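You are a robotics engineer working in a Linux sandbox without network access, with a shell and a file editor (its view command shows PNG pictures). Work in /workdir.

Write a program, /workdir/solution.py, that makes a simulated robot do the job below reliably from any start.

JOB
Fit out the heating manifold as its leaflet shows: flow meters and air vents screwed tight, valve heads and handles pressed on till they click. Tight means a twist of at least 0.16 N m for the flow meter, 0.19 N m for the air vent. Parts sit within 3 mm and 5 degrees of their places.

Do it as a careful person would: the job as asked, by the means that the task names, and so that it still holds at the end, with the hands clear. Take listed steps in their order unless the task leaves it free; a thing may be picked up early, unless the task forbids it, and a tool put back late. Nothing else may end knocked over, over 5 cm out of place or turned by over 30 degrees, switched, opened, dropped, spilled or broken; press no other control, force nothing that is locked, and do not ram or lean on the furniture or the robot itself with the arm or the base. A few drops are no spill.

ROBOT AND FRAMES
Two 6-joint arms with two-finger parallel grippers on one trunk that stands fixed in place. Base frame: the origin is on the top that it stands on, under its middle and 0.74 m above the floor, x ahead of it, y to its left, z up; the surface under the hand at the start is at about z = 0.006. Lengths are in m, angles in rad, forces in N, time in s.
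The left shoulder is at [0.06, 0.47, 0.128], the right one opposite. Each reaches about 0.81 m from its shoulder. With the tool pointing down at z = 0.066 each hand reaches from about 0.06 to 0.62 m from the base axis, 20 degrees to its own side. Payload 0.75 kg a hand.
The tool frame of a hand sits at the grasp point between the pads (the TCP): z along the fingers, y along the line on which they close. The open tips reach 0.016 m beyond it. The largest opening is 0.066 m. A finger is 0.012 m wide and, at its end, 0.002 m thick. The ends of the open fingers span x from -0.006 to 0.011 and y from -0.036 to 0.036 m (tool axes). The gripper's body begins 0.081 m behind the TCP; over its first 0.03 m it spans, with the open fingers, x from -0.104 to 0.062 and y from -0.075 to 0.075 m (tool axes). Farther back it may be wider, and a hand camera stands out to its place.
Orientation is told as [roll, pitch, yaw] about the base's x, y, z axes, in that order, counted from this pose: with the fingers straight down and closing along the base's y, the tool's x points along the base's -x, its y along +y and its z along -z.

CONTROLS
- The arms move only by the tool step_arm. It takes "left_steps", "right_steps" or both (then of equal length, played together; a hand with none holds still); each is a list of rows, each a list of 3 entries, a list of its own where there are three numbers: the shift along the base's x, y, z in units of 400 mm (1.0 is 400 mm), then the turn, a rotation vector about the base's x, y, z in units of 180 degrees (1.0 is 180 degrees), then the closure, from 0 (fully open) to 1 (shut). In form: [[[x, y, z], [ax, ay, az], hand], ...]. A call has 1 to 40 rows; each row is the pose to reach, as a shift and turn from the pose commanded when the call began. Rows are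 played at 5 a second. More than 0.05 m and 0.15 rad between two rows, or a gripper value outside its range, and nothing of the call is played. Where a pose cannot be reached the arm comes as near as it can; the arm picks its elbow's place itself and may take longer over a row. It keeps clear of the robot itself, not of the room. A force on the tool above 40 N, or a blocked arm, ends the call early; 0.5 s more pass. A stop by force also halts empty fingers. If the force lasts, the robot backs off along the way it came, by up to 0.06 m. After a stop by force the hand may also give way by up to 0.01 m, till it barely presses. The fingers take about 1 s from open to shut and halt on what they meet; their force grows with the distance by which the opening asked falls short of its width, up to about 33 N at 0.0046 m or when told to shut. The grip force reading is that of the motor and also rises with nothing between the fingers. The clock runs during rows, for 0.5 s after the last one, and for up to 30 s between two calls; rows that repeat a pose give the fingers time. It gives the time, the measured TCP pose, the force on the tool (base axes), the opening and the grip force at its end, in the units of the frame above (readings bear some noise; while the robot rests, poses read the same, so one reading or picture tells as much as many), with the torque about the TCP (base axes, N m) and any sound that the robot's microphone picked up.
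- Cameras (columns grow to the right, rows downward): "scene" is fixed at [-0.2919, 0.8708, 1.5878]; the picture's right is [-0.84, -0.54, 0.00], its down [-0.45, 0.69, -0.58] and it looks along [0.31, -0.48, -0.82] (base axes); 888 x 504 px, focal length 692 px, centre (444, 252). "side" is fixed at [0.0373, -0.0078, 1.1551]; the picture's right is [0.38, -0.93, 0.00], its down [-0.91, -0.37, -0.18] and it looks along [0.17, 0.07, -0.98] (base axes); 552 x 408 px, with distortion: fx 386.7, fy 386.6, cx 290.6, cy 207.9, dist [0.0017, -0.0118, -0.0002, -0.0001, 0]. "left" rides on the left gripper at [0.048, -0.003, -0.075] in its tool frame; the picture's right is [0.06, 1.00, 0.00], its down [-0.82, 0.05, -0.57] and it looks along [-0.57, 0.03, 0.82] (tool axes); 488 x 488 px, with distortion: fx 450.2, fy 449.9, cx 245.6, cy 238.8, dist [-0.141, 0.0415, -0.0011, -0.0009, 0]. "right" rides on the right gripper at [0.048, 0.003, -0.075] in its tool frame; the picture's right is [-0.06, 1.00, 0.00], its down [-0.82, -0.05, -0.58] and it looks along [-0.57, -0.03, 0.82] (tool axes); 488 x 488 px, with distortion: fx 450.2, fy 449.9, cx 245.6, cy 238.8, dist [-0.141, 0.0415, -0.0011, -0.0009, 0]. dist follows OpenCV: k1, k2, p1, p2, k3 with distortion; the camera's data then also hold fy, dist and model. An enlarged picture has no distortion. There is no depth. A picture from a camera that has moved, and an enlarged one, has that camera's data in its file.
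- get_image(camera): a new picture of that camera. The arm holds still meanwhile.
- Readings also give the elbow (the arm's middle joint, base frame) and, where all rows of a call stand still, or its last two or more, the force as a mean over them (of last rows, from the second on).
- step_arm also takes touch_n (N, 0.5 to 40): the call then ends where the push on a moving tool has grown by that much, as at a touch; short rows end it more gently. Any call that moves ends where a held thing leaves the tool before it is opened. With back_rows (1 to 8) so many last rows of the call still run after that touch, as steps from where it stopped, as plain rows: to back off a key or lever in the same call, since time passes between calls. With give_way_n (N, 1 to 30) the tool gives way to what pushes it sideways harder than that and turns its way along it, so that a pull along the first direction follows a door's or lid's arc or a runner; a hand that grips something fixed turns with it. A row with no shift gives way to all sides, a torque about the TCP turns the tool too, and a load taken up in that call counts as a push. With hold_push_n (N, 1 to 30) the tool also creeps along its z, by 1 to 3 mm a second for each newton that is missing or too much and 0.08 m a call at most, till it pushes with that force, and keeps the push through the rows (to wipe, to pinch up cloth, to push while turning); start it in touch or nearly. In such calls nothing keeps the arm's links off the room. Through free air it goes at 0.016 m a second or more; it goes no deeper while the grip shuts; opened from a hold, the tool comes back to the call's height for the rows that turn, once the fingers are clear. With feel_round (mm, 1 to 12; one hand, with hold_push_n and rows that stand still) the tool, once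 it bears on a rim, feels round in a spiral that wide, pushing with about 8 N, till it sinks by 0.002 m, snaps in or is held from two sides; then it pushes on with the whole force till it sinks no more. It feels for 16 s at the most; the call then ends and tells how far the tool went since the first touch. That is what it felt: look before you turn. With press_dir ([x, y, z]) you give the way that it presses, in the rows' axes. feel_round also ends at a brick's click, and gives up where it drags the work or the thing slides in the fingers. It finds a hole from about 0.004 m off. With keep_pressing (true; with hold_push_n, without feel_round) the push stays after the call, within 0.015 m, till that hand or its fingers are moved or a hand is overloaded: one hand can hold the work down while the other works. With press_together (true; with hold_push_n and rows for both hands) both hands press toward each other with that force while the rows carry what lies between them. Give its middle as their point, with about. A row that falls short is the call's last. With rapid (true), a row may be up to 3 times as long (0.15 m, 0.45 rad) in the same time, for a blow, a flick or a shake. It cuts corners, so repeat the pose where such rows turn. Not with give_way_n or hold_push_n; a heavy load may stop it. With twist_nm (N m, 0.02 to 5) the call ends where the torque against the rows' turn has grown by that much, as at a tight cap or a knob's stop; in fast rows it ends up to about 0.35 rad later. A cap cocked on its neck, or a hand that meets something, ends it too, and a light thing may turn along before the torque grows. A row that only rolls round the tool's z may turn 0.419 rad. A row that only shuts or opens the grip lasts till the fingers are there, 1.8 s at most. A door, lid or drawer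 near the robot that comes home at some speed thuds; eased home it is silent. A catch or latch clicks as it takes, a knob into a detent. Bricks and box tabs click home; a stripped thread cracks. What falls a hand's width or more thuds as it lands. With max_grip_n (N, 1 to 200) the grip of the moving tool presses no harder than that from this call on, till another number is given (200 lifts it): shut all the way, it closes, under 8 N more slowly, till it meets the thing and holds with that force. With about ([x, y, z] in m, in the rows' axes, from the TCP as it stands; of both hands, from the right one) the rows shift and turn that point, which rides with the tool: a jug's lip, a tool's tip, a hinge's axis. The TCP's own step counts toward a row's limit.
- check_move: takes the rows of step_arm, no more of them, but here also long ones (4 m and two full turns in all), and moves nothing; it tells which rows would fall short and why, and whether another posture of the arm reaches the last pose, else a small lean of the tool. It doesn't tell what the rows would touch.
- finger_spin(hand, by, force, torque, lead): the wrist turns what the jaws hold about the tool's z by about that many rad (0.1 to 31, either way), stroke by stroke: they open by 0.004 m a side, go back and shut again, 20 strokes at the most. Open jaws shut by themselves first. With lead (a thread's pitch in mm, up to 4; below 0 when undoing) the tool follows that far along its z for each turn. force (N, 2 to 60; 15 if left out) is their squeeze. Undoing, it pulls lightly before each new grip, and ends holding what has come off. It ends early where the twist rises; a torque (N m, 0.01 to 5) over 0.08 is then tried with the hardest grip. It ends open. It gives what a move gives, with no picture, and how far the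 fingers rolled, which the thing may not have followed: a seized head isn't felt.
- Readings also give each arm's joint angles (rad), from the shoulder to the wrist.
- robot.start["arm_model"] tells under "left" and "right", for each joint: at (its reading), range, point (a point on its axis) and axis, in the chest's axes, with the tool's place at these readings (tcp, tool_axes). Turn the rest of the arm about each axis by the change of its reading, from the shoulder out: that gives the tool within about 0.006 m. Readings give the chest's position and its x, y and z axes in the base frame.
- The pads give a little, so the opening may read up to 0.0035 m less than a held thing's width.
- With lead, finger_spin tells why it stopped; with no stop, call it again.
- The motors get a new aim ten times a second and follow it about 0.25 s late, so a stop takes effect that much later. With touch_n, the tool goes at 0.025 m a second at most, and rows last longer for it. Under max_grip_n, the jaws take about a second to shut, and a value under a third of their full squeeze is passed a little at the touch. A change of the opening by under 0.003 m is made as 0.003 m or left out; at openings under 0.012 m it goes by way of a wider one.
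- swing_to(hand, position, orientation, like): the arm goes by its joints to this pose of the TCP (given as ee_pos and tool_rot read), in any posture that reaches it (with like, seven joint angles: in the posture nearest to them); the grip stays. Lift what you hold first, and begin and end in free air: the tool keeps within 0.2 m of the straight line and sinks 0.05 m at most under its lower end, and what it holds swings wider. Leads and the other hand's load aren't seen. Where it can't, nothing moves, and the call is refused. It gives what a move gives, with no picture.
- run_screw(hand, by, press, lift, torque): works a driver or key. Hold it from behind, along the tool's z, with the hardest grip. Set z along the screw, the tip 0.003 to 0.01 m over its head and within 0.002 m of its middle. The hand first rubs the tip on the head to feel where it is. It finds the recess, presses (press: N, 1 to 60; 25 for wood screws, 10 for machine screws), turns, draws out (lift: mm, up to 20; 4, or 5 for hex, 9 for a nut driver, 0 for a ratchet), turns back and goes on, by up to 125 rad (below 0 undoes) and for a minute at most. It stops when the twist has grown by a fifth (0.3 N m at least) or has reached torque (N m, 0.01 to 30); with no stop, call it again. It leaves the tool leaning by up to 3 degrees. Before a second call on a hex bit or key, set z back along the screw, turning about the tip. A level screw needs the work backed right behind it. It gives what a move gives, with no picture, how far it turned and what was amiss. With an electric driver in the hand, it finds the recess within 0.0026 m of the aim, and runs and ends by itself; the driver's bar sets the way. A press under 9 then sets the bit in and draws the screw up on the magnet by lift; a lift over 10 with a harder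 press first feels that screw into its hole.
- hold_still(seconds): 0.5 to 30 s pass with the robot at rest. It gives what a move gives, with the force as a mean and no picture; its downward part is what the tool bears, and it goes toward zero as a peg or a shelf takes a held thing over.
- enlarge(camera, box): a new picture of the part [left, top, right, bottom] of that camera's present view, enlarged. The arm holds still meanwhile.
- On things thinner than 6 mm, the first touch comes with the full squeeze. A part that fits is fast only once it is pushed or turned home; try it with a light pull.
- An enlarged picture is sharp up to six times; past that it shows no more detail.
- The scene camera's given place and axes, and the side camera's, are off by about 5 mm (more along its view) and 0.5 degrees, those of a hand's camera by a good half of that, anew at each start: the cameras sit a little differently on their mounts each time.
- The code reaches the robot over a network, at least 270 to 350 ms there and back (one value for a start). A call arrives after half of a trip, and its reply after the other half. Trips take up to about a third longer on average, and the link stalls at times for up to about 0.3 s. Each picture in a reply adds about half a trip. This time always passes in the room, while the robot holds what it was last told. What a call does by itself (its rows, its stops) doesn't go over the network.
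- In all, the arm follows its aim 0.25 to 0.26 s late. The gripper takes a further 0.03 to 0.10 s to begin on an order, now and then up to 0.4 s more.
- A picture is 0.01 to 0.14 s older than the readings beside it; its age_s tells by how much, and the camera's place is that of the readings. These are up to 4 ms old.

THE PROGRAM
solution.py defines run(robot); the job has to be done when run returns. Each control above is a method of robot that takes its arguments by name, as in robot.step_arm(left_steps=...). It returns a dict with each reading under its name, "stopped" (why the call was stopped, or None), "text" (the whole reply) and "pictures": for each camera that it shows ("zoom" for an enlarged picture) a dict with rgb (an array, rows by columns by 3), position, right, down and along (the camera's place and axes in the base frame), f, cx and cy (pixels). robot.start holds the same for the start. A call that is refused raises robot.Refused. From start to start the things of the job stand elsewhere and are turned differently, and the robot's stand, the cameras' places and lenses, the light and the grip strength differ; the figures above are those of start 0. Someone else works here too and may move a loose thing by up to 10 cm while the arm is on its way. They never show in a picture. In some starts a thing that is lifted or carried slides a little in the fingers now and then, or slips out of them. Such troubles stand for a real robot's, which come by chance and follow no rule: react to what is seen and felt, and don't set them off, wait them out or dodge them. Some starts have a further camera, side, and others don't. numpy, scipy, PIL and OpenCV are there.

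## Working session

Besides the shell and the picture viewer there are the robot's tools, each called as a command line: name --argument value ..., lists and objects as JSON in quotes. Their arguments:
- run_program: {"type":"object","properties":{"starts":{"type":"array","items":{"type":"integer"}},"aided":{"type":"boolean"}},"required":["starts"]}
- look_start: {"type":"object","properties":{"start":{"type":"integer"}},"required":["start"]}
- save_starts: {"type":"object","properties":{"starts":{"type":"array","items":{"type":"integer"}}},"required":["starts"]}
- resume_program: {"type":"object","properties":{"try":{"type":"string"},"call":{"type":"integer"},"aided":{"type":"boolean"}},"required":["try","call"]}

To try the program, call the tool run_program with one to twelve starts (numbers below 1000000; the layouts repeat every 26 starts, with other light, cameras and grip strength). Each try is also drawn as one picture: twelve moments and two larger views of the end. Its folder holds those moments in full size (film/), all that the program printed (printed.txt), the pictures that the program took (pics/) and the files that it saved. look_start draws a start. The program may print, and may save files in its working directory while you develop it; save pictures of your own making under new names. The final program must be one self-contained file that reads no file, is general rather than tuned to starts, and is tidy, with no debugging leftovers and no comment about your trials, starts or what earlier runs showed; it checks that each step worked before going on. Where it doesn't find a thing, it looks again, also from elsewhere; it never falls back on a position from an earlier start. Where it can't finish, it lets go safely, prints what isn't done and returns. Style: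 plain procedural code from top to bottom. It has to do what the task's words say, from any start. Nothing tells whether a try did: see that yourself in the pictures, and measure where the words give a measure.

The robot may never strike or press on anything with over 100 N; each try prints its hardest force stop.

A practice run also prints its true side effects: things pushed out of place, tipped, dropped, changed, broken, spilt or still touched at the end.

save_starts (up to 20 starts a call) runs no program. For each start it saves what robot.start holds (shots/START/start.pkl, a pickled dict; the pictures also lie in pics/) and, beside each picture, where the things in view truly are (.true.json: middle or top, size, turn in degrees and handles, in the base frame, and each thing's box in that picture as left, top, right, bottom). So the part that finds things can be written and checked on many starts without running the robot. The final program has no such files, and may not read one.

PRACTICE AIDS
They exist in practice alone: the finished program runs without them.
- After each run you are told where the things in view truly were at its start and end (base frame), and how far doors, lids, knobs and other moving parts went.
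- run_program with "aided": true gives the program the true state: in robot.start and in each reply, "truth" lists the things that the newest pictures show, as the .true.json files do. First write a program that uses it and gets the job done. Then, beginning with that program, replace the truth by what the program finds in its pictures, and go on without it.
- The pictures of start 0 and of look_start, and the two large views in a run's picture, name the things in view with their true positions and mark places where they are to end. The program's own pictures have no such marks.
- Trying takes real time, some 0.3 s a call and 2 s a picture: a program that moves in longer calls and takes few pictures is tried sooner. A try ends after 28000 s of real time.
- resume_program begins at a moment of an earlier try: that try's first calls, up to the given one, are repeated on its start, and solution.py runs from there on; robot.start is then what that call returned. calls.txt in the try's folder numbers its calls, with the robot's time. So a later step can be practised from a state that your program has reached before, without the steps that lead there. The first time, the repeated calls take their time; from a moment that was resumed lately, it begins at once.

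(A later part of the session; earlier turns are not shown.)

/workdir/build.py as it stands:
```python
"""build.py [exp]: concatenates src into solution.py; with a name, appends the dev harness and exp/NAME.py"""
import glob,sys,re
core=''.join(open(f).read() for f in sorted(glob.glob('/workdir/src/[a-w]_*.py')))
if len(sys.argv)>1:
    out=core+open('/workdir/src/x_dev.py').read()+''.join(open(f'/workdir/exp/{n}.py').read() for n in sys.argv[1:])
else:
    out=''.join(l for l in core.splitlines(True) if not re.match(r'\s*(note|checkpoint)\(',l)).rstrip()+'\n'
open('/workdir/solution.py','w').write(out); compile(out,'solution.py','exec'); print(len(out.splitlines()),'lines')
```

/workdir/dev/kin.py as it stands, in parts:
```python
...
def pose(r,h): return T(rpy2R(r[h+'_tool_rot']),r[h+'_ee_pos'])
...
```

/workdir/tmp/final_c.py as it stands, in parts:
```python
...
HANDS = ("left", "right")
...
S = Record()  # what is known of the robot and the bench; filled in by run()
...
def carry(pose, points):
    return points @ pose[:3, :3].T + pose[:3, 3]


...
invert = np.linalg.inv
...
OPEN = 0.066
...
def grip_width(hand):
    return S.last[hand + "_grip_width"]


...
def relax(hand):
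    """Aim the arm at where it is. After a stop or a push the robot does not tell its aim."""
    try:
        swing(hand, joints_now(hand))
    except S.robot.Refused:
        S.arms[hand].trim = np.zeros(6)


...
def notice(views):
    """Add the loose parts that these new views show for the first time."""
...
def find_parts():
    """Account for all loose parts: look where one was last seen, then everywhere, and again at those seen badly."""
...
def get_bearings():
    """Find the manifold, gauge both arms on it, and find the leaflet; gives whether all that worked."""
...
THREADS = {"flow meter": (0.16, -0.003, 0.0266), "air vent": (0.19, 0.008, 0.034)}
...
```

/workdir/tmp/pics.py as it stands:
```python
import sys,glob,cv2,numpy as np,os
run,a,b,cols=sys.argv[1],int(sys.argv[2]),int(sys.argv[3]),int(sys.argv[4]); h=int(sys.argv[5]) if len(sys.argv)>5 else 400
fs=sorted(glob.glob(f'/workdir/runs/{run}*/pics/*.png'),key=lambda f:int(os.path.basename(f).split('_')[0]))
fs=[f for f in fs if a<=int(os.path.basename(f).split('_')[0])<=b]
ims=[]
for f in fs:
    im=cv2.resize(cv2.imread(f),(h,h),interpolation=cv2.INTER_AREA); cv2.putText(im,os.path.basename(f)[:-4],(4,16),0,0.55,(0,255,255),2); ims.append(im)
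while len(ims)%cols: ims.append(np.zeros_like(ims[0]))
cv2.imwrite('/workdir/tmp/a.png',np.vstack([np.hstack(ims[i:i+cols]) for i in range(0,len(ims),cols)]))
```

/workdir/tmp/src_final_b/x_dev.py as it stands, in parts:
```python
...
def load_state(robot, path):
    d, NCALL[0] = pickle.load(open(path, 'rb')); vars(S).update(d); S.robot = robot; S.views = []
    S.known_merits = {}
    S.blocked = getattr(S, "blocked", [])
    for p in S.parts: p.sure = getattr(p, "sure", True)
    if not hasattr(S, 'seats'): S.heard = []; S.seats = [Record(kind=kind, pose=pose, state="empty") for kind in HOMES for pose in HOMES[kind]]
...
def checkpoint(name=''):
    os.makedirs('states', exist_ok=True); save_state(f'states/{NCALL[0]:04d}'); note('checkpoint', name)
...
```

View /workdir/runs/069_start6014/film.png

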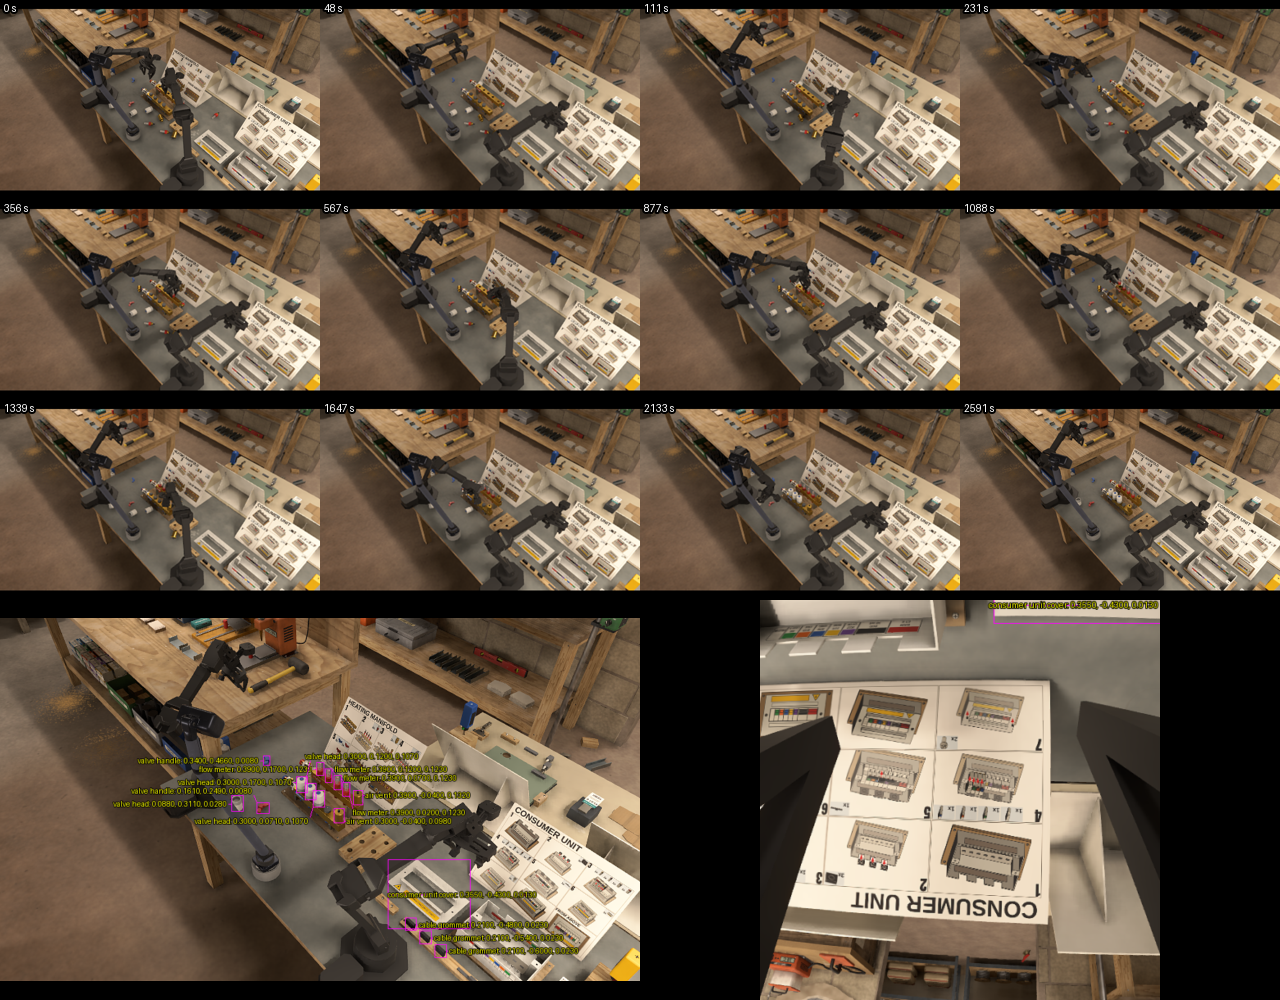

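```bash
cd /workdir && python3 tmp/pics.py 069_start6014 1157 1255 5 310 && cp tmp/a.png tmp/b.png && python3 tmp/pics.py 069_start6014 905 1010 5 310; sed -n 1056,1330p solution.py
```

```text
def likeness(view, kind, pose):
    """The odds summed over the area (cm2) where the part would show, and that area."""
    pixels, tints, area = drawn(view, placed(SHAPES[kind], pose))
    u, v = pixels.T
    return np.array([view.odds[tints, v, u].sum(dtype=float), view.open[v, u].sum()]) * area * 1e4


def ground_under(point):
    return max([0.0] + [2 * s.half for s in MANIFOLD[:2] if distance_to(s, point * [1, 1, 0]) < 0.001])


def resting_poses(kind, point, leans):
    """The ways in which the part may rest with its middle over point and its axis at these angles to the bench."""
    corners, poses = np.vstack([corners_of(s) for s in SHAPES[kind]]), []
    for lean in leans:
        tilted = turn((np.pi / 2 + lean) * X)
        middle = (*point[:2], ground_under(point) - (corners @ tilted.T)[:, 2].min())
        count = 24 if abs(lean) < 1.5 or is_handle(kind) else 1
        poses += [frame(turn(yaw * Z) @ tilted, middle) for yaw in np.arange(count) * 2 * np.pi / count]
    return poses


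def slide_tints(view, kind, pose, span=0.03):
    """Slide the part, keeping its height, to where the tints suit it best; gives that pose."""
    pixels, tints, _ = drawn(view, placed(SHAPES[kind], pose))
    reach = span * view.f / length(pose[:3, 3] - view.pose[:3, 3]) / 2
    steps = np.unique(np.round(np.linspace(-reach, reach, 15)).astype(int))
    moves = np.array(list(product(steps, steps)))
    u, v = np.moveaxis(np.clip(pixels + moves[:, None], 0, np.array(view.open.shape[::-1]) - 1), -1, 0)
    odds = view.odds[tints, v, u].sum(1, dtype=float)
    middle = drop_onto(view, project(view, pose[:3, 3]) + 2 * moves[odds.argmax()], pose[2, 3])
    return frame(pose[:3, :3], middle)


def blobs(view, tint):
    """Where patches of this tint lie that no known part accounts for, and their areas (cm2)."""
    known = paint(view, [corners_of(s) for s in part_solids()], 5)[::2, ::2]
    odds = view.odds[list(TINTS).index(tint)]
    mask = cv2.morphologyEx(((odds > 1.5) & ~known).astype(np.uint8), cv2.MORPH_OPEN, np.ones((3, 3)))
    _, _, stats, middles = cv2.connectedComponentsWithStats(mask)
    points = drop_onto(view, 2 * middles[1:] + 0.5, 0.018)
    areas = stats[1:, 4] * (2 * (points - view.pose[:3, 3]) @ view.pose[:3, 2] / view.f) ** 2 * 1e4
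    return [(point, area) for point, area in zip(points, areas)
            if 1.2 < area < 60 and length(S.cells - point).min() < 0.03]


def views_of(point, views, most=4):
    """The views that show the point best."""
    def worth(view):
        ring = project(view, point + 0.025 * np.vstack([np.eye(3), -np.eye(3), np.zeros(3)]))
        u, v = np.clip(ring / 2, 0, np.array(view.open.shape[::-1]) - 1).astype(int).T
        return view.open[v, u].mean() ** 2 / length(point - view.pose[:3, 3])
    return [view for view in sorted(views, key=worth)[::-1][:most] if worth(view) > 0.4]


def fit_part(kind, pose, views, reaches=(6, 4, 3, 2)):
    """Fit a part's pose to the views; adds how well its tints suit them, and its merit among fits and among kinds."""
    propped = 0.15 < abs(pose[2, 2]) < 0.97
    height, lean = (0.006, 0.12) if propped and len(views) > 1 else (0.0015, 0.04)
    doubt = (0.006, 0.006, height, lean, lean, 0.15)
    fit = fit_outline(views, SHAPES[kind], pose, doubt, reaches, 0.002, fixtures())
    odds, area = sum(likeness(view, kind, fit.pose) for view in views)
    fit.kind, fit.odds, fit.area = kind, odds / (area + 1), area
    fit.merit = fit.share * fit.count ** 0.3 * (2 + fit.odds) * (0.9 if propped else 1)
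    fit.cover = odds / len(views) * fit.share
    fit.sure = fit.share > SURE and fit.odds > 0.5 and (len(views) > 1 or not propped)
    return fit


def refit_part(kind, pose, views):
    """The best fit of a part that lies somewhere near this pose, either way round."""
    starts, shifts = [pose], 1.3 * np.array(list(product(STEPS, STEPS, [0])))
    for yaw in (0, np.pi):
        turned = shift(pose[:3, 3]) @ frame(about(2, yaw + np.linspace(-0.3, 0.3, 9))) @ frame(pose[:3, :3])
        starts += likely_poses(views[0], SHAPES[kind], turned, shifts, fixtures(), 7 - 3 * (yaw > 0))
    fits = [fit_part(kind, start, views, CLOSE_REACHES) for start in starts]
    return max(fits, key=lambda fit: fit.merit * (1 if angle_between(fit.pose[:3, 2], pose[:3, 2]) < 1 else 0.95))


def identify(point, tint, views):
    """The part that best accounts for a patch of tint at point: lying or standing, else propped on something."""
    views, found = views_of(point, views), []
    for leans in [(0, -np.pi / 2, np.pi / 2), (-0.35, 0.35), (-0.7, 0.7), (-1.05, 1.05)][:2 * len(views)]:
        fits = []
        for kind in (kind for kind in SHAPES if KEY_TINT[kind] == tint):
            poses = [slide_tints(views[0], kind, pose) for pose in resting_poses(kind, point, leans)]
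            poses.sort(key=lambda pose: -sum(likeness(view, kind, pose)[0] for view in views))
            fits += [fit_part(kind, pose, views) for pose in poses[:5]]
        best = max(fits, key=lambda fit: fit.cover)
        found.append(refit_part(best.kind, best.pose, views))
        if found[-1].share > SURE + 0.05:
            break
    return max(found, key=lambda fit: fit.merit, default=None)


def convincing(fit):
    return (fit.share > (0.35 if fit.odds > 0.8 else 0.55) and fit.odds > -0.3
            and fit.area > (4 if is_handle(fit.kind) else 8))


def strike_off(part):
    S.parts = [other for other in S.parts if other is not part]


def notice(views):
    """Add the loose parts that these new views show for the first time."""
    for view in S.views:
        if not hasattr(view, "odds"):
            weigh_tints(view)
    seeds = [(area / length(point - view.pose[:3, 3]), tint, point)
             for view in views for tint in set(KEY_TINT.values()) for point, area in blobs(view, tint)]
    tried = []
    for _, tint, point in sorted(seeds, key=lambda seed: -seed[0]):
        if (all(distance_to(s, point) > 0.012 for s in part_solids())
                and all(t != tint or length(p - point) > 0.015 for t, p in tried)):
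            tried.append((tint, point))
            fit = identify(point, tint, S.views)
            if fit and convincing(fit) and all(length(p.pose[:3, 3] - fit.pose[:3, 3]) > 0.018 for p in S.parts):
                S.parts.append(Record(kind=fit.kind, pose=fit.pose, sure=fit.sure, failures=0))


# ---------------------------------------------------------------- looking over the bench

def bench_cells():
    """Points at a part's height all over the bench where a part may lie."""
    cells = np.array(list(product(np.arange(-0.34, 0.27, 0.02), np.arange(-0.44, 0.53, 0.02), [0.0])))
    cells[:, 2] = 0.018 + np.max([2 * s.half * (distance_to(s, cells) < 0.001) for s in MANIFOLD[:2]], 0)
    return cells[np.min([distance_to(s, cells) for s in fixtures()], 0) > 0.008]


def cells_shown(pose, cells, solids):
    """Which cells a hand's camera at this pose shows well, clear of its open fingers."""
    local = (cells - pose[:3, 3]) @ pose[:3, :3]
    u, v = np.abs(local[:, 0] / local[:, 2]), local[:, 1] / local[:, 2]
    shown = ((local[:, 2] > 0.1) & (length(local) < 0.52) & (np.abs(v) < 0.47)
             & ((u < 0.2 + 0.25 * np.maximum(v, 0)) | (v < -0.36) & (u < 0.45))
             & (unit(pose[:3, 3] - cells)[:, 2] > 0.7))
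    shown[shown] = ~hidden(solids, pose[:3, 3], cells[shown])
    return shown


def survey_stations(hand, cells):
    """Postures high over the bench, and the cells that each shows."""
    poses = []
    for heading, reach, tilt, twist in product(SIDE[hand] * np.linspace(-0.1, 1.28, 9), (0.2, 0.29, 0.38, 0.46),
                                               (-0.45, -0.1, 0.3), (-2.8, -1.5, 0, 1.5, 2.8)):
        wrist = shoulder(hand) + reach * turn(heading * Z) @ X + (0.43 - 0.3 * reach) * Z
        poses.append(pointing(wrist, heading, tilt) @ spin(twist * Z) @ shift(HAND * Z))
    joints = solve_linkage(hand, np.array(poses), 1)
    joints = joints[reachable(joints) & (joints[:, 2] > 0.6) & (clearance(hand, joints, OPEN, obstacles()) > 0.04)]
    solids = [s for s in obstacles() if max(s.radius, s.half) > 0.02]
    return joints, np.array([cells_shown(pose, cells, solids) for pose in tool_at(hand, joints) @ S.arms[hand].mount])


def look_from(hand, joints):
    """Go there and look; gives the view, or None."""
    if not arrive(hand, joints, OPEN):
        return None
    S.views.append(look(hand))
    return S.views[-1]


def empty_seats(kind):
    return [seat for seat in S.seats if seat.kind == kind and seat.state == "empty"]


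def all_found():
    return all(sum(part.kind == kind for part in S.parts) >= len(empty_seats(kind)) for kind in HOMES)


def survey():
    """Look over the bench, first where it has been seen least, till all loose parts are accounted for."""
    solids = obstacles()
    seen = sum((cells_shown(view.pose, S.cells, solids) for view in S.views), np.zeros(len(S.cells)))
    for hand, least in zip(HANDS[::-1] * 3, (25, 25, 4, 4, 1, 1)):
        if all_found():
            break
        joints, shown = survey_stations(hand, S.cells)
        own = np.where(carry(S.manifold, S.cells)[:, 1] * SIDE[hand] < 0.03, 1, 0.3)
        for _ in range(10):
            gain = shown @ (0.25 ** seen * own) / (1 + 0.1 * np.abs(joints - joints_now(hand)).max(1))
            best = gain.argmax()
            if gain[best] < least or all_found():
                break
            view = look_from(hand, joints[best])
            if view:
                notice([view])
                seen += shown[best]
            shown[best] = False


def stations_for(hand, target, distances, margin=0.025):
    """Postures from which the hand's camera sees target, the directions from target to it, and how clear it sees."""
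    stations = product(distances, np.arange(-np.pi, np.pi, np.pi / 12), (-0.6, -0.3, 0, 0.3))
    joints = joints_for(hand, np.array([viewpoint(hand, target, *station) for station in stations]))
    joints = joints[reachable(joints) & (joints[:, 2] > 0.55) & (joints[:, 4] > 0.5)]
    joints = joints[clearance(hand, joints, OPEN, obstacles()) > margin]
    eyes, solids = (tool_at(hand, joints) @ S.arms[hand].mount)[:, :3, 3], fixtures()
    round_about = target + 0.018 * np.array([X, -X, Y, -Y, Z])
    sight = np.array([1 - hidden(solids, eye, round_about).mean() for eye in eyes])
    return joints, unit(eyes - target), sight


def stations_round(target):
    """Up to three hands and postures from which target is seen closely, each from another side."""
    def worth(hand, joints, direction, sight):
        far = np.abs(joints - joints_now(hand)).max()
        return 2 * sight + direction[2] - 0.1 * far - sum(direction @ other[2] for other in chosen)

    options = [(hand, *option) for hand in HANDS for option in zip(*stations_for(hand, target, (0.26, 0.32)))]
    chosen = []
    while options and len(chosen) < 3:
        chosen.append(max(options, key=lambda option: worth(*option)))
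    return [option[:2] for option in chosen]


def look_near(place):
    """Look closely at a place, till nothing is missing and the parts there are made out well."""
    def unsure_here(part):
        return not part.sure and length(part.pose[:2, 3] - place[:2]) < 0.08

    S.views = []
    for hand, joints in stations_round(np.append(place[:2], 0.02)):
        if (not all_found() or any(map(unsure_here, S.parts))) and look_from(hand, joints):
            S.parts = [part for part in S.parts if not unsure_here(part)]
            notice(S.views)
    for part in filter(unsure_here, S.parts):
        part.sure = True


def find_parts():
    """Account for all loose parts: look where one was last seen, then everywhere, and again at those seen badly."""
    if not all_found() and S.last_seen is not None:
        look_near(S.last_seen)
    survey()
    for _ in range(12):
        unsure = [part for part in S.parts if not part.sure]
        if not unsure:
            break
        look_near(unsure[0].pose[:3, 3])
        survey()


def get_bearings():
    """Find the manifold, gauge both arms on it, and find the leaflet; gives whether all that worked."""
    for hand in HANDS:
        swing(hand, PARK)
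    S.manifold = spot_manifold()
    if S.manifold is None:
        return False
    S.leaflet = shift((0.09, 0.03, 0))  # as near as it can stand, till it has been seen
    for hand in HANDS:
        S.arms[hand].base = invert(S.manifold)
    for hand in HANDS:
        if not calibrate(hand):
            return False
        joints, directions, _ = stations_for(hand, np.array([0.07, 0.03 - 0.2 * SIDE[hand], 0.09]), (0.25, 0.3), 0.04)
        if len(joints):
            look_from(hand, joints[(directions @ unit(np.array([-0.6, 0, 0.8]))).argmax()])
    S.manifold[:3, 3] = np.mean([invert(S.arms[hand].base)[:3, 3] for hand in HANDS], 0)
    S.leaflet = spot_leaflet()
    S.cells = bench_cells()
    return True


# ---------------------------------------------------------------- choosing grips

# The places where a part is gripped: its width there, how far above its middle that is, and the turn about its z
# from its x to the line on which the fingers close. The first is the one by which it is set on its seat.
HANDLE_SITES = [(0.016, -0.002, np.pi / 2), (0.056, 0.005, 0)]
SITES = {"flow meter": [(0.0266, -0.002, 0)], "air vent": [(0.032, 0.004, 0)], "valve head": [(0.04, 0.006, 0)],
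         "red handle": HANDLE_SITES, "blue handle": HANDLE_SITES}
# By how much a part stands above its home before it is screwed or pressed.
```

View /workdir/tmp/b.png

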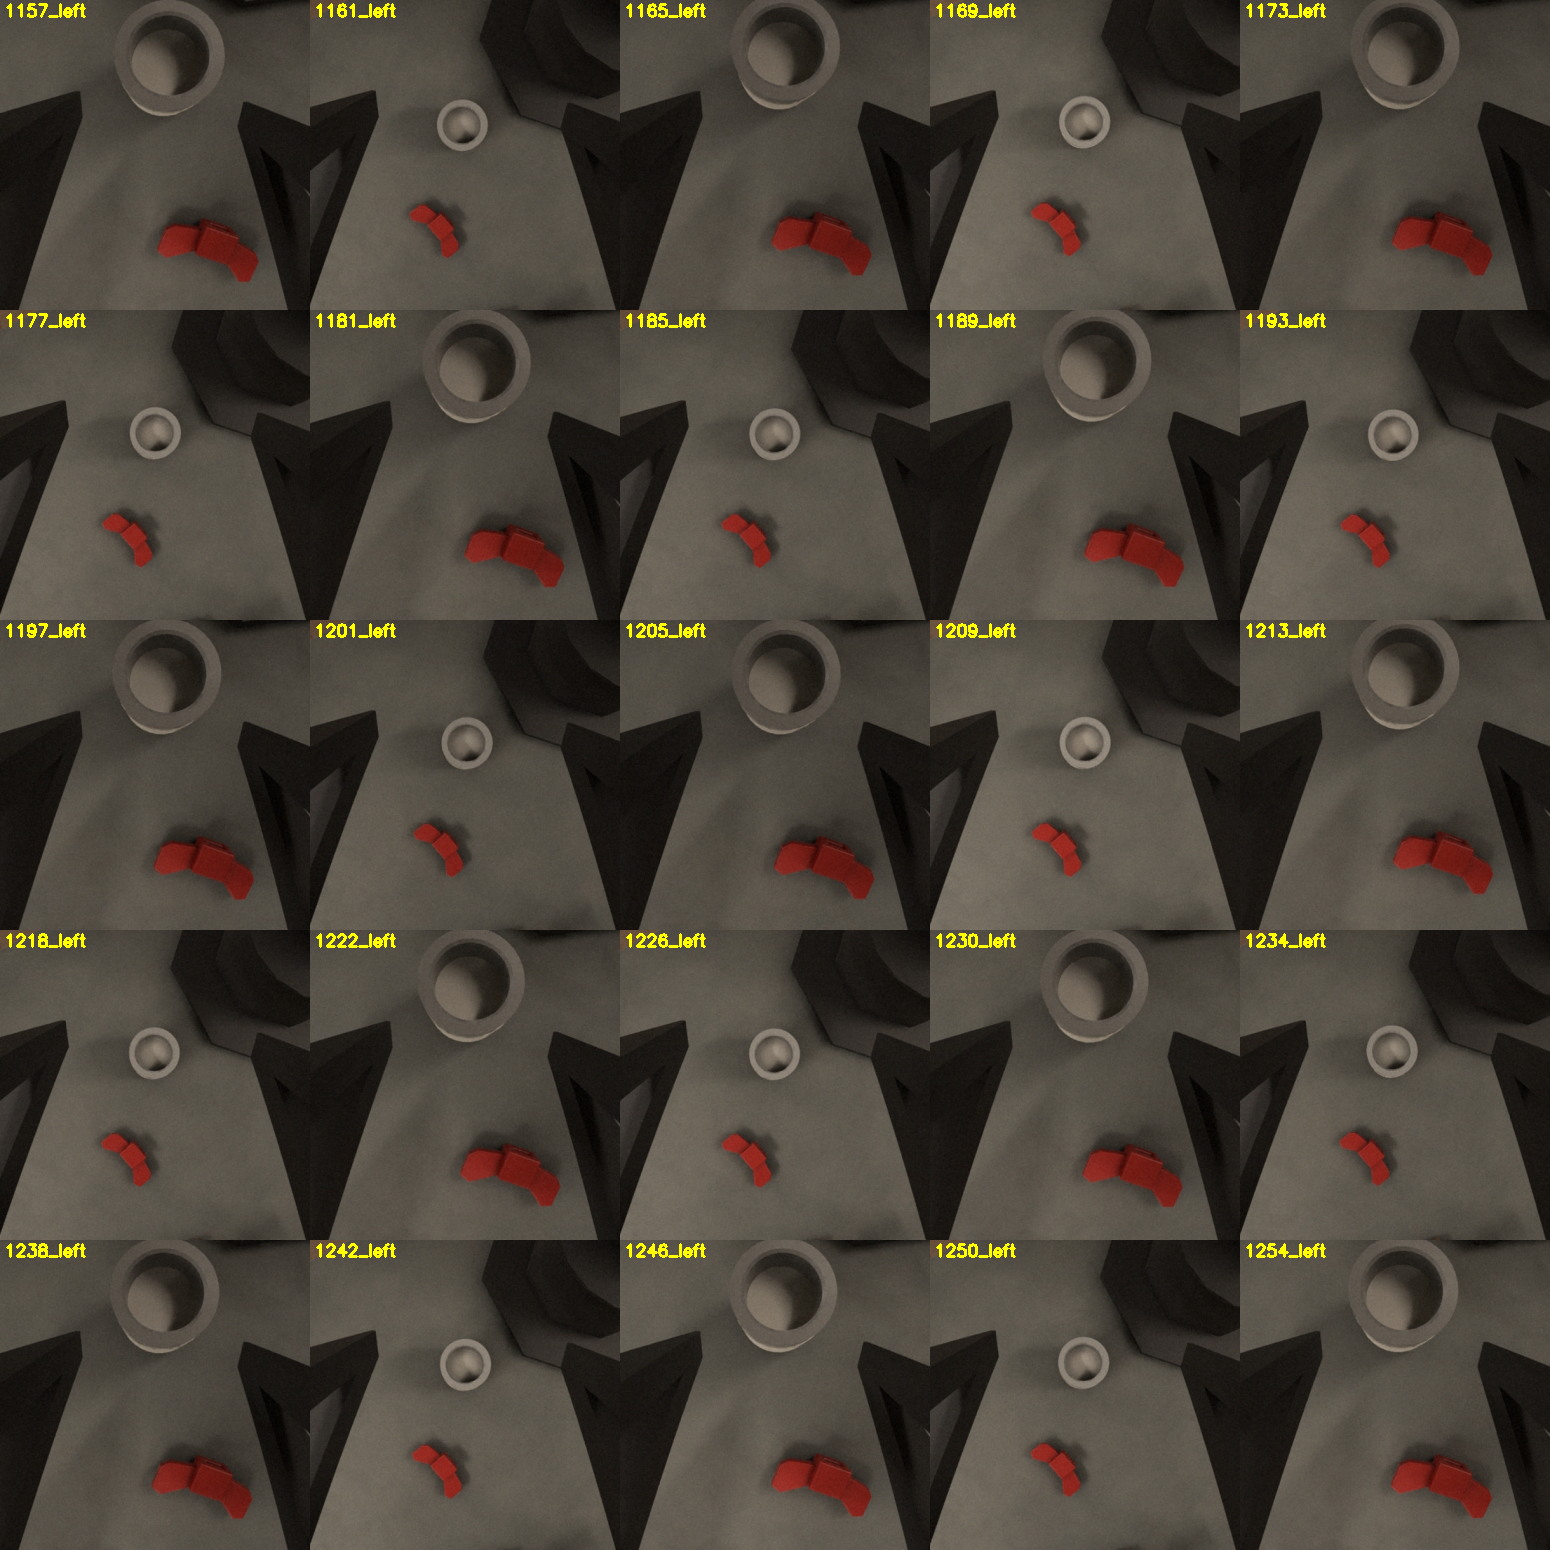

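View /workdir/tmp/a.png

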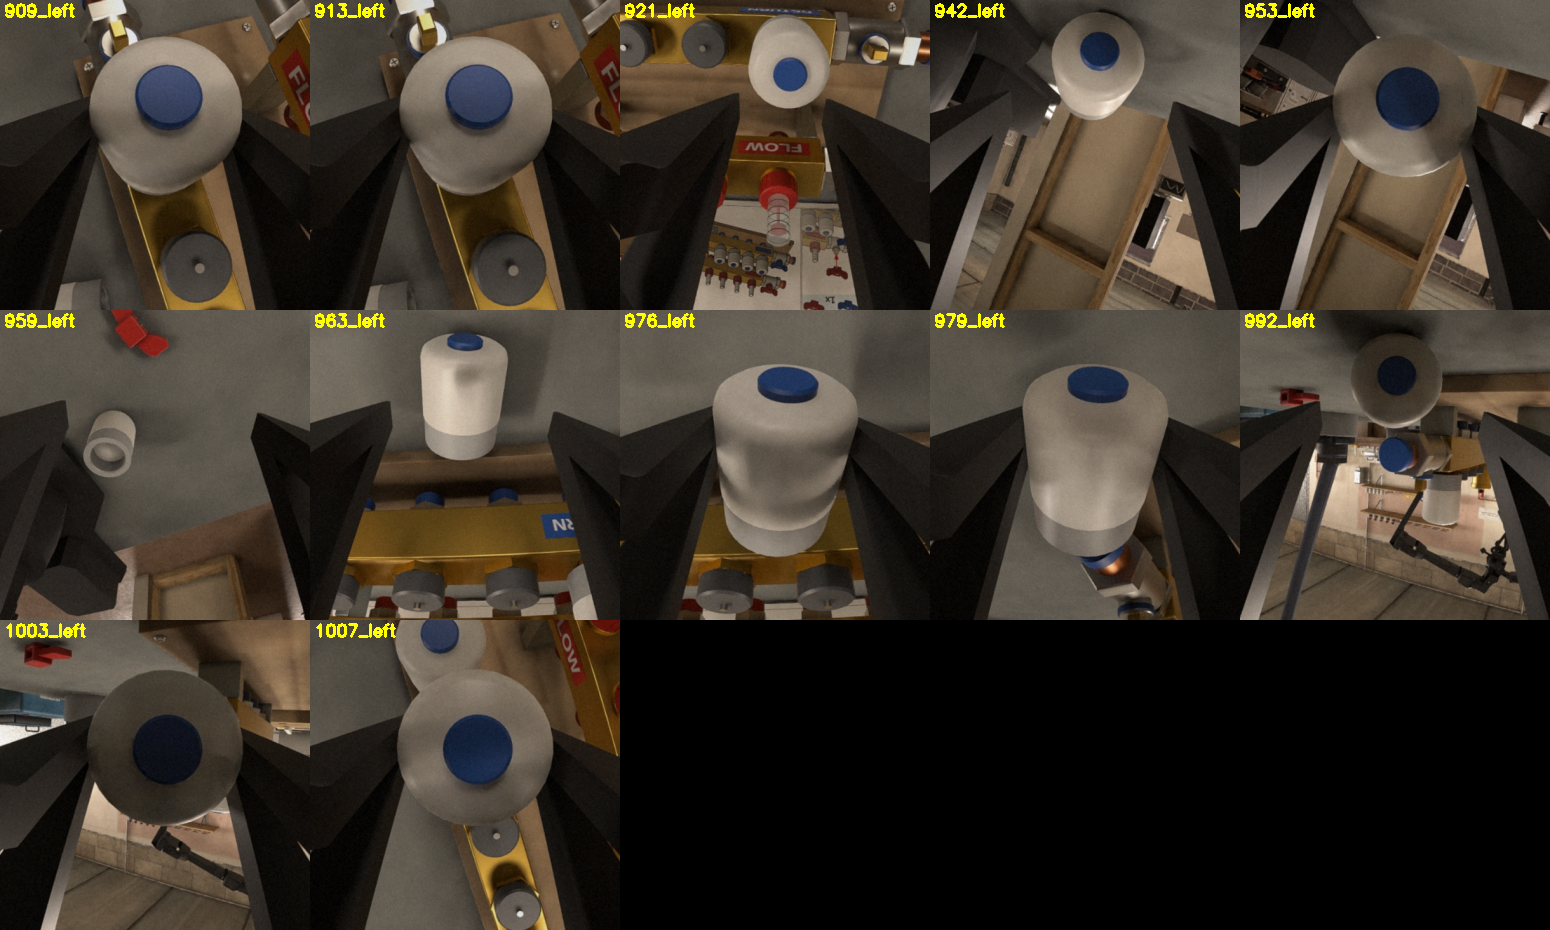

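```bash
cd /workdir && cat > exp/bear.py <<'E'
def fit_out():
    get_bearings(); notice(S.views); checkpoint('done')
def withdraw(): pass
E
python3 build.py bear; sed -n 196,262p tmp/final_c.py; sed -n 1012,1058p tmp/final_c.py; sed -n 1340,1410p tmp/final_c.py; sed -n 1486,1582p tmp/final_c.py
```

```text
2204 lines


def manifold_solids():
    solids = [box((-0.075, 0.075), (-0.165, 0.175), (0, BOARD_TOP), "wood"),
              box((-0.108, 0.07), (-0.323, -0.207), (0, RACK_TOP), "wood")]
    solids += [rod(p, p, 0.0097) for p in METER_HOLES] + [rod(p, p, 0.0067) for p in VENT_HOLES]
    for top, colour in ((FLOW, "red"), (RETURN, "blue")):
        across = (-0.0169, 0.0169)
        bar = [box(across, (-0.155, 0.1075), (-0.033, 0), "brass"),
               box((-0.0170, -0.0169), (0.044, 0.0985), (-0.025, -0.0087), colour),
               box(across, (0.094, 0.106), (BOARD_TOP - top[2], -0.033)),
               box(across, (-0.111, -0.099), (BOARD_TOP - top[2], -0.033)),
               rod(VENT_Y * Y, VENT_Y * Y, 0.008),
               box((-0.0035, 0.0035), (STEM_Y - 0.005, STEM_Y + 0.005), (0.005, 0.015)),
               rod((0, STEM_Y, 0.001), (0, STEM_Y, 0.005), 0.01),
               rod((0, 0.1075, -0.0165), (0, 0.165, -0.0165), 0.0175, None, False),
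               rod((0, 0.165, -0.0165), (0, 0.181, -0.0165), 0.011, None, False),
               rod((0, 0.181, -0.0165), (0, 0.188, -0.0165), 0.0124, colour)]
        bar += [rod((0, y, -0.051), (0, y, -0.033), 0.01, colour, False) for y in PORTS_Y]
        solids += placed(bar, shift(top))
    spigot = lathe((0, 0.0055, 0.016, None, False), (0.0055, 0.0163, 0.014), (0.0163, 0.0205, 0.0018))
    for y in PORTS_Y:
        solids += [rod(FLOW + y * Y, FLOW + y * Y, 0.0095)] + placed(spigot, shift(RETURN + y * Y))
    return solids


def handle_solids(colour):
    wing = [(0.0093, -0.0088), (0.0246, -0.0056), (0.0281, -0.0015), (0.0276, 0.0113), (0.0224, 0.013),
            (0.0093, 0.0037)]
    wings = [prism(wing, 0.003, spin(a * Z) @ spin(np.pi / 2 * X), colour) for a in (0, np.pi)]
    return [box((-0.0093, 0.0093), (-0.0078, 0.0078), (-0.013, 0.004), colour),
            rod(0.004 * Z, 0.0052 * Z, 0.0036, "grey")] + wings


MANIFOLD = manifold_solids()
SHAPES = {
    "flow meter": lathe((-0.0385, -0.0234, 0.0039, "dark"), (-0.0234, -0.015, 0.009, "brass"),
                        (-0.015, -0.0114, 0.013, "brass"), (-0.0114, 0.0053, 0.01315, "red"),
                        (0.0053, 0.0377, 0.007, "clear"), (0.0377, 0.039, 0.0055, "clear", False)),
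    "air vent": lathe((-0.033, -0.024, 0.0068, "brass"), (-0.024, -0.0175, 0.0095, "brass", False),
                      (-0.0175, -0.015, 0.014, "brass", False), (-0.015, 0.0173, 0.016, "brass"),
                      (0.0173, 0.0238, 0.017, "brass"), (0.0238, 0.0251, 0.0158, "brass"),
                      (0.0251, 0.033, 0.0044, "dark")),
    "valve head": lathe((-0.0275, -0.0115, 0.0198, "grey"), (-0.0275, -0.0275, 0.0152, "grey"),
                        (-0.0115, 0.0221, 0.020, "white"), (0.0221, 0.025, 0.0165, "white", False),
                        (0.025, 0.0275, 0.008, "blue")),
    "red handle": handle_solids("red"),
    "blue handle": handle_solids("blue"),
}
# Where the middle of each part sits when it is home, in the leaflet's order.
HOMES = {
    "flow meter": [shift(FLOW + y * Y + 0.015 * Z) for y in PORTS_Y],
    "air vent": [shift(top + VENT_Y * Y + 0.024 * Z) for top in (FLOW, RETURN)],
    "valve head": [shift(RETURN + y * Y + 0.0335 * Z) for y in PORTS_Y],
    "red handle": [shift(FLOW + STEM_Y * Y + 0.018 * Z) @ spin(np.pi / 2 * Z)],
    "blue handle": [shift(RETURN + STEM_Y * Y + 0.018 * Z) @ spin(np.pi / 2 * Z)],
}


def is_handle(kind):
    return kind.endswith("handle")


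# ---------------------------------------------------------------- the arms

SIDE = {"left": -1.0, "right": 1.0}
UPPER_ARM, UPPER_BEND, FOREARM, HAND = np.hypot(0.3, 0.05955), np.arctan2(0.05955, 0.3), 0.3, 0.1997
        poses, score = frame(about(2, tries[:, 2]), tries * [1, 1, 0]), 0
        for view, sign in product(S.views, (1, -1)):
            points = np.vstack([edge + sign * (0.002 + step / 2) * inward for edge, inward in sides])
            pixels = project(view, points @ np.swapaxes(poses[:, :3, :3], 1, 2) + poses[:, None, :3, 3])
            white = np.where(is_free(view, pixels), sample(view.tone.min(2), pixels), np.nan)
            if sign < 0:
                score = score + np.nansum(np.clip(inside - white, -0.1, 0.1), 1)
            inside = white
        best = tries[score.argmax()]
    return poses[score.argmax()]


def weigh_tints(view):
    """Add to the view, at half size, the odds of each pixel's showing each of the parts' tints."""
    cells, eye = S.cells[S.cells[:, 2] < 0.02] * [1, 1, 0], view.pose[:3, 3]
    rgb = cv2.resize(view.rgb.astype(np.float32), None, fx=0.5, fy=0.5, interpolation=cv2.INTER_AREA) + 6
    pixels = project(view, cells)
    pixels = pixels[is_free(view, pixels) & ~hidden(fixtures(), eye, cells)]
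    samples = S.arms[view.hand].bench_tints
    if len(pixels) > 12:
        samples.append(np.log(np.median(sample(rgb, pixels[None] / 2)[0], 0)))
    bench = np.median(samples, 0) if samples else np.log([125, 123, 115])
    bench += samples[-1][1] - bench[1] if len(pixels) > 12 else 0
    r, g, b = np.moveaxis(np.log(rgb) - bench, -1, 0)
    tint = np.dstack([r - g, b - g, g]).astype(np.float32)
    chance = {name: (1 + (((tint - np.float32(mean)) / np.float32(spread)) ** 2).sum(2) / 8) ** -5.5 / np.prod(spread)
              for name, (mean, spread) in TINTS.items()}
    ground = 0.5 * chance["bench"] + 0.2 * chance["shadow"] + 0.3 * chance["wood"] + 0.1
    view.open = (view.free & ~paint(view, [corners_of(s) for s in fixtures()[2:] if s.half], 2))[::2, ::2]
    view.odds = np.array([np.clip(np.log((chance[name] + 0.1) / ground), -2, 3) * view.open
                          for name in TINTS], np.float16)


def drawn(view, solids):
    """Sample pixels (at half size) that the solids cover, the tint meant for each, and the area each stands for."""
    eye, corners = view.pose[:3, 3], np.vstack([corners_of(s) for s in solids])
    depth = (corners.mean(0) - eye) @ view.pose[:3, 2]
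    stride = max(round(0.002 * view.f / max(depth, 0.05) / 2), 1)
    extent = np.clip(project(view, corners) / 2, 0, np.array(view.open.shape[::-1]) - 1).astype(int)
    pixels = np.stack(np.meshgrid(*map(np.arange, extent.min(0), extent.max(0), (stride, stride))), -1).reshape(-1, 2)
    entries = np.array([ray_entry(s, eye, rays_through(view, 2 * pixels + 0.5)) for s in solids])
    hit = np.isfinite(entries).any(0)
    tints = np.array([list(TINTS).index(s.colour) for s in solids])[entries.argmin(0)]
    return pixels[hit], tints[hit], (2 * stride * depth / view.f) ** 2


def likeness(view, kind, pose):

def perch_of(seat):
    return shift(PERCH[seat.kind] * Z) @ seat.pose


def grip_pose(site, slant, flip, x=PAD_X, z=0.0):
    """The tool in the part's frame: slanted away from its top, holding the site at x, z of the pads."""
    return (frame(about(2, site[2]), site[1] * Z) @ frame(about(0, slant) @ DOWN @ about(2, (flip - 0.5) * np.pi))
            @ shift((-x, 0, -z)))


def turned_about_axis(kind, pose):
    """The poses in which the part looks the same."""
    if is_handle(kind):
        return pose @ frame(about(2, np.array([0, np.pi])))
    return axis_frame(pose[:3, 2], pose[:3, 3]) @ frame(about(2, CIRCLE))


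def rate_paths(hand, paths, opening, solids, least=0.002):
    """For short paths of tool poses: how well the arm can follow each (below 0: not at all), and its joints."""
    merits, postures = np.full(len(paths), -1.0), np.zeros((*paths.shape[:2], 6))
    for bend in (1, -1):
        joints = joints_for(hand, paths, bend)
        able = np.nonzero(reachable(joints).all(1) & (np.abs(np.diff(joints, axis=1)).max((1, 2)) < 0.6))[0]
        if len(able):
            joints = joints[able]
            gaps = clearance(hand, joints.reshape(-1, 6), opening, solids, table=0.008, far=0.01)
            gaps = gaps.reshape(len(able), -1).min(1)
            room = np.minimum(joints - JOINT_LOW, JOINT_HIGH - joints).min(1) / JOINT_ROOM
            merit = (np.where(gaps > least, 1 + 100 * gaps, -9) - 0.04 * np.abs(joints[:, 0, 3])
                     - np.maximum(0.6 - np.abs(joints[..., 4]).min(1), 0) - 0.4 * np.maximum(1 - room.min(1), 0))
            for pose in S.arms[hand].barred:
                merit -= 0.7 * (np.abs((paths[able] - pose) * [0.1, 0.1, 0.1, 1]).max((2, 3)).min(1) < 0.025)
            better = merit > merits[able]
            merits[able[better]], postures[able[better]] = merit[better], joints[better]
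    return merits, postures


def pad_point(site, tool, ground):
    """Where on the pads (x, z) a part on the ground has to be held for the fingertips to keep off the ground."""
    tips = np.array([(x, side * opening_for(site[0]) / 2, FINGER[0, 0]) for x in FINGER[0, 1:3] for side in (-1, 1)])
    toward = unit(np.array([-0.7 * tool[2, 0], 0, 1 - 0.7 * tool[2, 2]]))
    depth = max((ground + 0.003 - carry(tool, tips)[:, 2].min()) / -(tool[2, :3] @ toward), 0.002)
    return tuple(np.round(PAD_X * X + np.ceil(depth / 0.002 - 0.3) * 0.002 * toward, 3)[[0, 2]])


def approaches(tools):
    return np.stack([tools @ shift(-back * Z) for back in (0.055, 0.025, 0)], 1)


def ways_to_pick(hand, part, site, solids):
    """For each grip (site, slant, flip, x, z) that can be taken on the part, the best way to take it."""
    ground, twins, styles, tools = ground_under(part.pose[:3, 3]), turned_about_axis(part.kind, part.pose), [], []
    for slant, flip in product(SLANTS, (0, 1)):
        for tool in twins @ grip_pose(site, slant, flip):
            if tool[2, 2] < -0.45 and abs(tool[2, 1]) < 0.4:
                x, z = pad_point(site, tool, ground)
                if z < 0.0135:
                    styles.append((site, slant, flip, x, z))
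                    tools.append(tool @ shift((PAD_X - x, 0, -z)))
    if not tools:
        return {}
    tools, depths = np.array(tools), np.array([style[4] for style in styles])
    width, opening = site[0], opening_for(site[0])
    merits, postures = rate_paths(hand, approaches(tools), opening, solids)
    merits = np.where(merits > 0, np.maximum(merits - 0.8 * np.abs(tools[:, 2, 1]) - 15 * depths, 0.01), -1)
    ranked = {styles[i][:3]: i for i in np.argsort(merits) if merits[i] > 0}
    return {styles[i]: Record(merit=merits[i], joints=postures[i], tool=tools[i], opening=opening, width=width)
            for i in ranked.values()}


    return S.known_merits[key]


def onward_merits(poses, site, slants, gain):
    """How well a part is taken from each pose on the bench; gain(hand, style) tells what a grip is good for."""
    best = np.zeros(len(poses))
    for hand, slant, flip in product(HANDS, slants, (0, 1)):
        style = (site, slant, flip, *pad_point(site, poses[0] @ grip_pose(site, slant, flip), 0))
        if style[4] < 0.0135 and gain(hand, style) > 0:
            merits = rate_paths(hand, approaches(poses @ grip_pose(*style)), opening_for(site[0]), obstacles())[0]
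            best = np.maximum(best, (merits > 0) * (merits + gain(hand, style)))
    best = best.reshape(-1, 12)
    return (0.8 * best + 0.1 * np.roll(best, 1, 1) + 0.1 * np.roll(best, -1, 1)).ravel()


def free_spots(kind):
    """Places spread over the bench where there is room for the part to lie."""
    spots = np.array(list(product(np.arange(-0.26, 0.13, 0.02), np.arange(-0.4, 0.45, 0.02), [LYING_HEIGHT[kind]])))
    size = length(part_balls(kind, np.eye(4))[:, :3]).max()
    room = np.min([distance_to(s, spots) for s in obstacles() + S.blocked], 0) - size
    worth, chosen = np.minimum(room, 0.025) - 0.05 * length(spots - [-0.14, 0, 0]), []
    for i in np.argsort(-worth):
        if room[i] > 0.008 and all(length(spots[i] - other) > 0.035 for other in chosen):
            chosen.append(spots[i])
    return np.array(chosen[:70])


def lay_bys(kind):
    """Poses in which a part may be left on the free bench, and how well it goes on to a seat from each."""
    def seating(hand, style):
        return seat_merit(hand, kind, style)

    lying = np.array([frame(about(2, yaw) @ about(0, -np.pi / 2), spot)
                      for spot in free_spots(kind) for yaw in CIRCLE[::3]])
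    if not is_handle(kind):
        return lying, onward_merits(lying, SITES[kind][0], SLANTS[5:12:2], seating)
    # A handle can be had by its flat sides only once it stands, and stood up only from a steep grip on its wing tips.
    standing = shift((0.013 - LYING_HEIGHT[kind]) * Z) @ lying @ spin(np.pi / 2 * X)
    merits = np.append(onward_merits(lying, HANDLE_SITES[1], SLANTS[5:7], lambda *_: 0.5),
                       onward_merits(standing, HANDLE_SITES[0], SLANTS[:3], seating))
    return np.concatenate([lying, standing]), merits


def way_to_lay_by(hand, kind, grip, width, places):
    """The best way to leave a held part on the bench so that it can be taken anew, or None."""
    poses, onward = places
    twins = turned_about_axis(kind, grip)
    tools = poses @ invert(twins[twins[:, 2, 1].argmax()])
    merits, postures = rate_puts(hand, width, tools)
    handy = 0.3 * (poses[:, 0, 3] <= 0) - 0.5 * length(tools[:, :3, 3])
    merits = np.where(merits > 0, merits + onward + handy, -1)
    best = merits.argmax()
    way = Record(merit=merits[best], joints=postures[best], tool=tools[best], pose=poses[best])
    return way if way.merit > 0 else None


def way_to_set_down(hand):
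    """For a held part that cannot be laid flat: the way to set it on the bench as low as may be, or None."""
    part, cloud, tools = S.arms[hand].held, load_balls(hand)[:, :3], []
    for spot, heading, tilt in product(free_spots(part.kind), CIRCLE[::4], (-0.8, -0.4, 0, 0.4, 0.8)):
        tool = pointing(np.zeros(3), heading, tilt)
        over_spot = (spot - carry(tool, part.grip[:3, 3])) * [1, 1, 0]
        tools.append(shift(over_spot - carry(tool, cloud)[:, 2].min() * Z) @ tool)
    merits, postures = rate_puts(hand, part.width, np.array(tools))
    best = np.where(merits > 0, merits + 4 - 60 * (np.array(tools) @ part.grip)[:, 2, 3], -9).argmax()
    return Record(joints=postures[best], tool=tools[best]) if merits[best] > 0 else None


def choose_pick(parts, direct):
    """Which of these parts (all of one kind) to take next, the hand and the way, or None.

    Best is a grip that also serves to set the part on a seat (if direct); else one with which it can be laid by.
    """
    kind = parts[0].kind
    picks = [(part, hand, style, way) for part, hand, site in product(parts, HANDS, SITES[kind])
             for style, way in ways_to_pick(hand, part, site, obstacles(part)).items()]
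    ease = np.array([way.merit - 0.3 * part.failures for part, _, _, way in picks])
    if not picks or ease.max() < 0.5:
        for part in sorted(parts, key=lambda part: part.failures):
            pinch = way_to_pinch(part)
            if pinch:
                return (part, *pinch)
    if not picks:
        return None
    merits = ease + [seat_merit(hand, kind, style) if direct else -9 for _, hand, style, _ in picks]
    if merits.max() < GOOD_PLAN:
        places = lay_bys(kind)
        for i in np.argsort(-ease)[:40]:
            _, hand, style, way = picks[i]
            detour = way_to_lay_by(hand, kind, invert(grip_pose(*style)), way.width, places)
            if detour:
                merits[i] = max(merits[i], ease[i] + detour.merit - 5.2)
    part, hand, style, way = picks[merits.argmax()]
    return part, hand, way


# ---------------------------------------------------------------- taking and carrying parts
```

run_program --starts '[6014]'

```text
start 6014: the program ran to its end; ended at 125 s after 64 calls; force stops 0; side effects: none; picture: runs/070_start6014/film.png
truly, at the start (base frame, m): flow meter middle [0.143, -0.004, 0.013], turned 133.0 degrees; flow meter middle [0.182, -0.135, 0.013], turned 127.0 degrees; flow meter middle [0.461, -0.022, 0.013], turned 29.0 degrees; flow meter middle [0.568, -0.262, 0.013], turned -177.0 degrees; air vent middle [0.238, -0.019, 0.016], turned 160.0 degrees; air vent middle [0.209, -0.197, 0.024], turned 179.0 degrees; valve head middle [0.473, 0.265, 0.02], turned 27.0 degrees; valve head middle [0.219, 0.1, 0.02], turned -8.0 degrees; valve head middle [0.036, 0.316, 0.02], turned 158.0 degrees; valve head middle [0.113, 0.153, 0.02], turned -180.0 degrees; valve handle middle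 [0.161, 0.249, 0.008], turned 12.0 degrees; valve handle middle [0.34, 0.466, 0.008], turned -126.0 degrees; manifold leaflet middle [0.614, 0.105, 0.133], turned -90.0 degrees
truly, at the end (base frame, m): flow meter middle [0.143, -0.004, 0.013], turned 133.0 degrees; flow meter middle [0.182, -0.135, 0.013], turned 127.0 degrees; flow meter middle [0.461, -0.022, 0.013], turned 29.0 degrees; flow meter middle [0.568, -0.262, 0.013], turned -177.0 degrees; air vent middle [0.238, -0.019, 0.016], turned 160.0 degrees; air vent middle [0.209, -0.197, 0.024], turned 179.0 degrees; valve head middle [0.473, 0.265, 0.02], turned 27.0 degrees; valve head middle [0.219, 0.1, 0.02], turned -8.0 degrees; valve head middle [0.036, 0.316, 0.02], turned 158.0 degrees; valve head middle [0.113, 0.153, 0.02], turned -180.0 degrees; valve handle middle [0.161, 0.249, 0.008], turned 12.0 degrees; valve handle middle [0.34, 0.466, 0.008], turned -126.0 degrees; manifold leaflet middle [0.614, 0.105, 0.133], turned -90.0 degrees; consumer unit cover middle [0.355, -0.43, 0.013], turned -90.0 degrees
Not done: one flow meter is not fitted.
Not done: one flow meter is not fitted.
Not done: one flow meter is not fitted.
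Not done: one flow meter is not fitted.
Not done: one air vent is not fitted.
Not done: one air vent is not fitted.
Not done: one valve head is not fitted.
Not done: one valve head is not fitted.
Not done: one valve head is not fitted.
Not done: one valve head is not fitted.
Not done: one red handle is not fitted.
Not done: one blue handle is not fitted.
```

```bash
cd /workdir && ls runs/070_start6014/states | tail -2; cat > exp/down.py <<'E'
def wake(robot):
    load_state(robot, '/workdir/runs/070_start6014/states/0064.pkl')
    S.last, S.heard, S.parts, S.last_seen = robot.start, [], [], None
    for seat in S.seats:
        if seat.kind in THREADS or seat.kind == 'valve head' and seat.pose[1, 3] > -0.05: seat.state = 'fast'
    for hand in HANDS:
        arm = S.arms[hand]
        arm.held, arm.trim, arm.closure = None, np.zeros(6), 1 - grip_width(hand) / OPEN
        relax(hand)
    S.last_seen = carry(invert(S.manifold), np.array([0.088, 0.311, 0.02]))
def get_bearings(): return True
def clear_ahead(): pass
_next_step = next_step
STEPS_DONE = [0]
def next_step(kind):
    STEPS_DONE[0] += 1
    if STEPS_DONE[0] > LIMIT: raise S.robot.Refused('enough')
    return _next_step(kind)
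LIMIT = 4
def fit_out():
    notice(S.views); find_parts()
    for _ in range(LIMIT):
        if not all(s.state == 'fast' for s in S.seats if s.kind == 'valve head'): next_step('valve head')
E
python3 build.py down
```

```text
0063.pkl
0064.pkl
2224 lines
```

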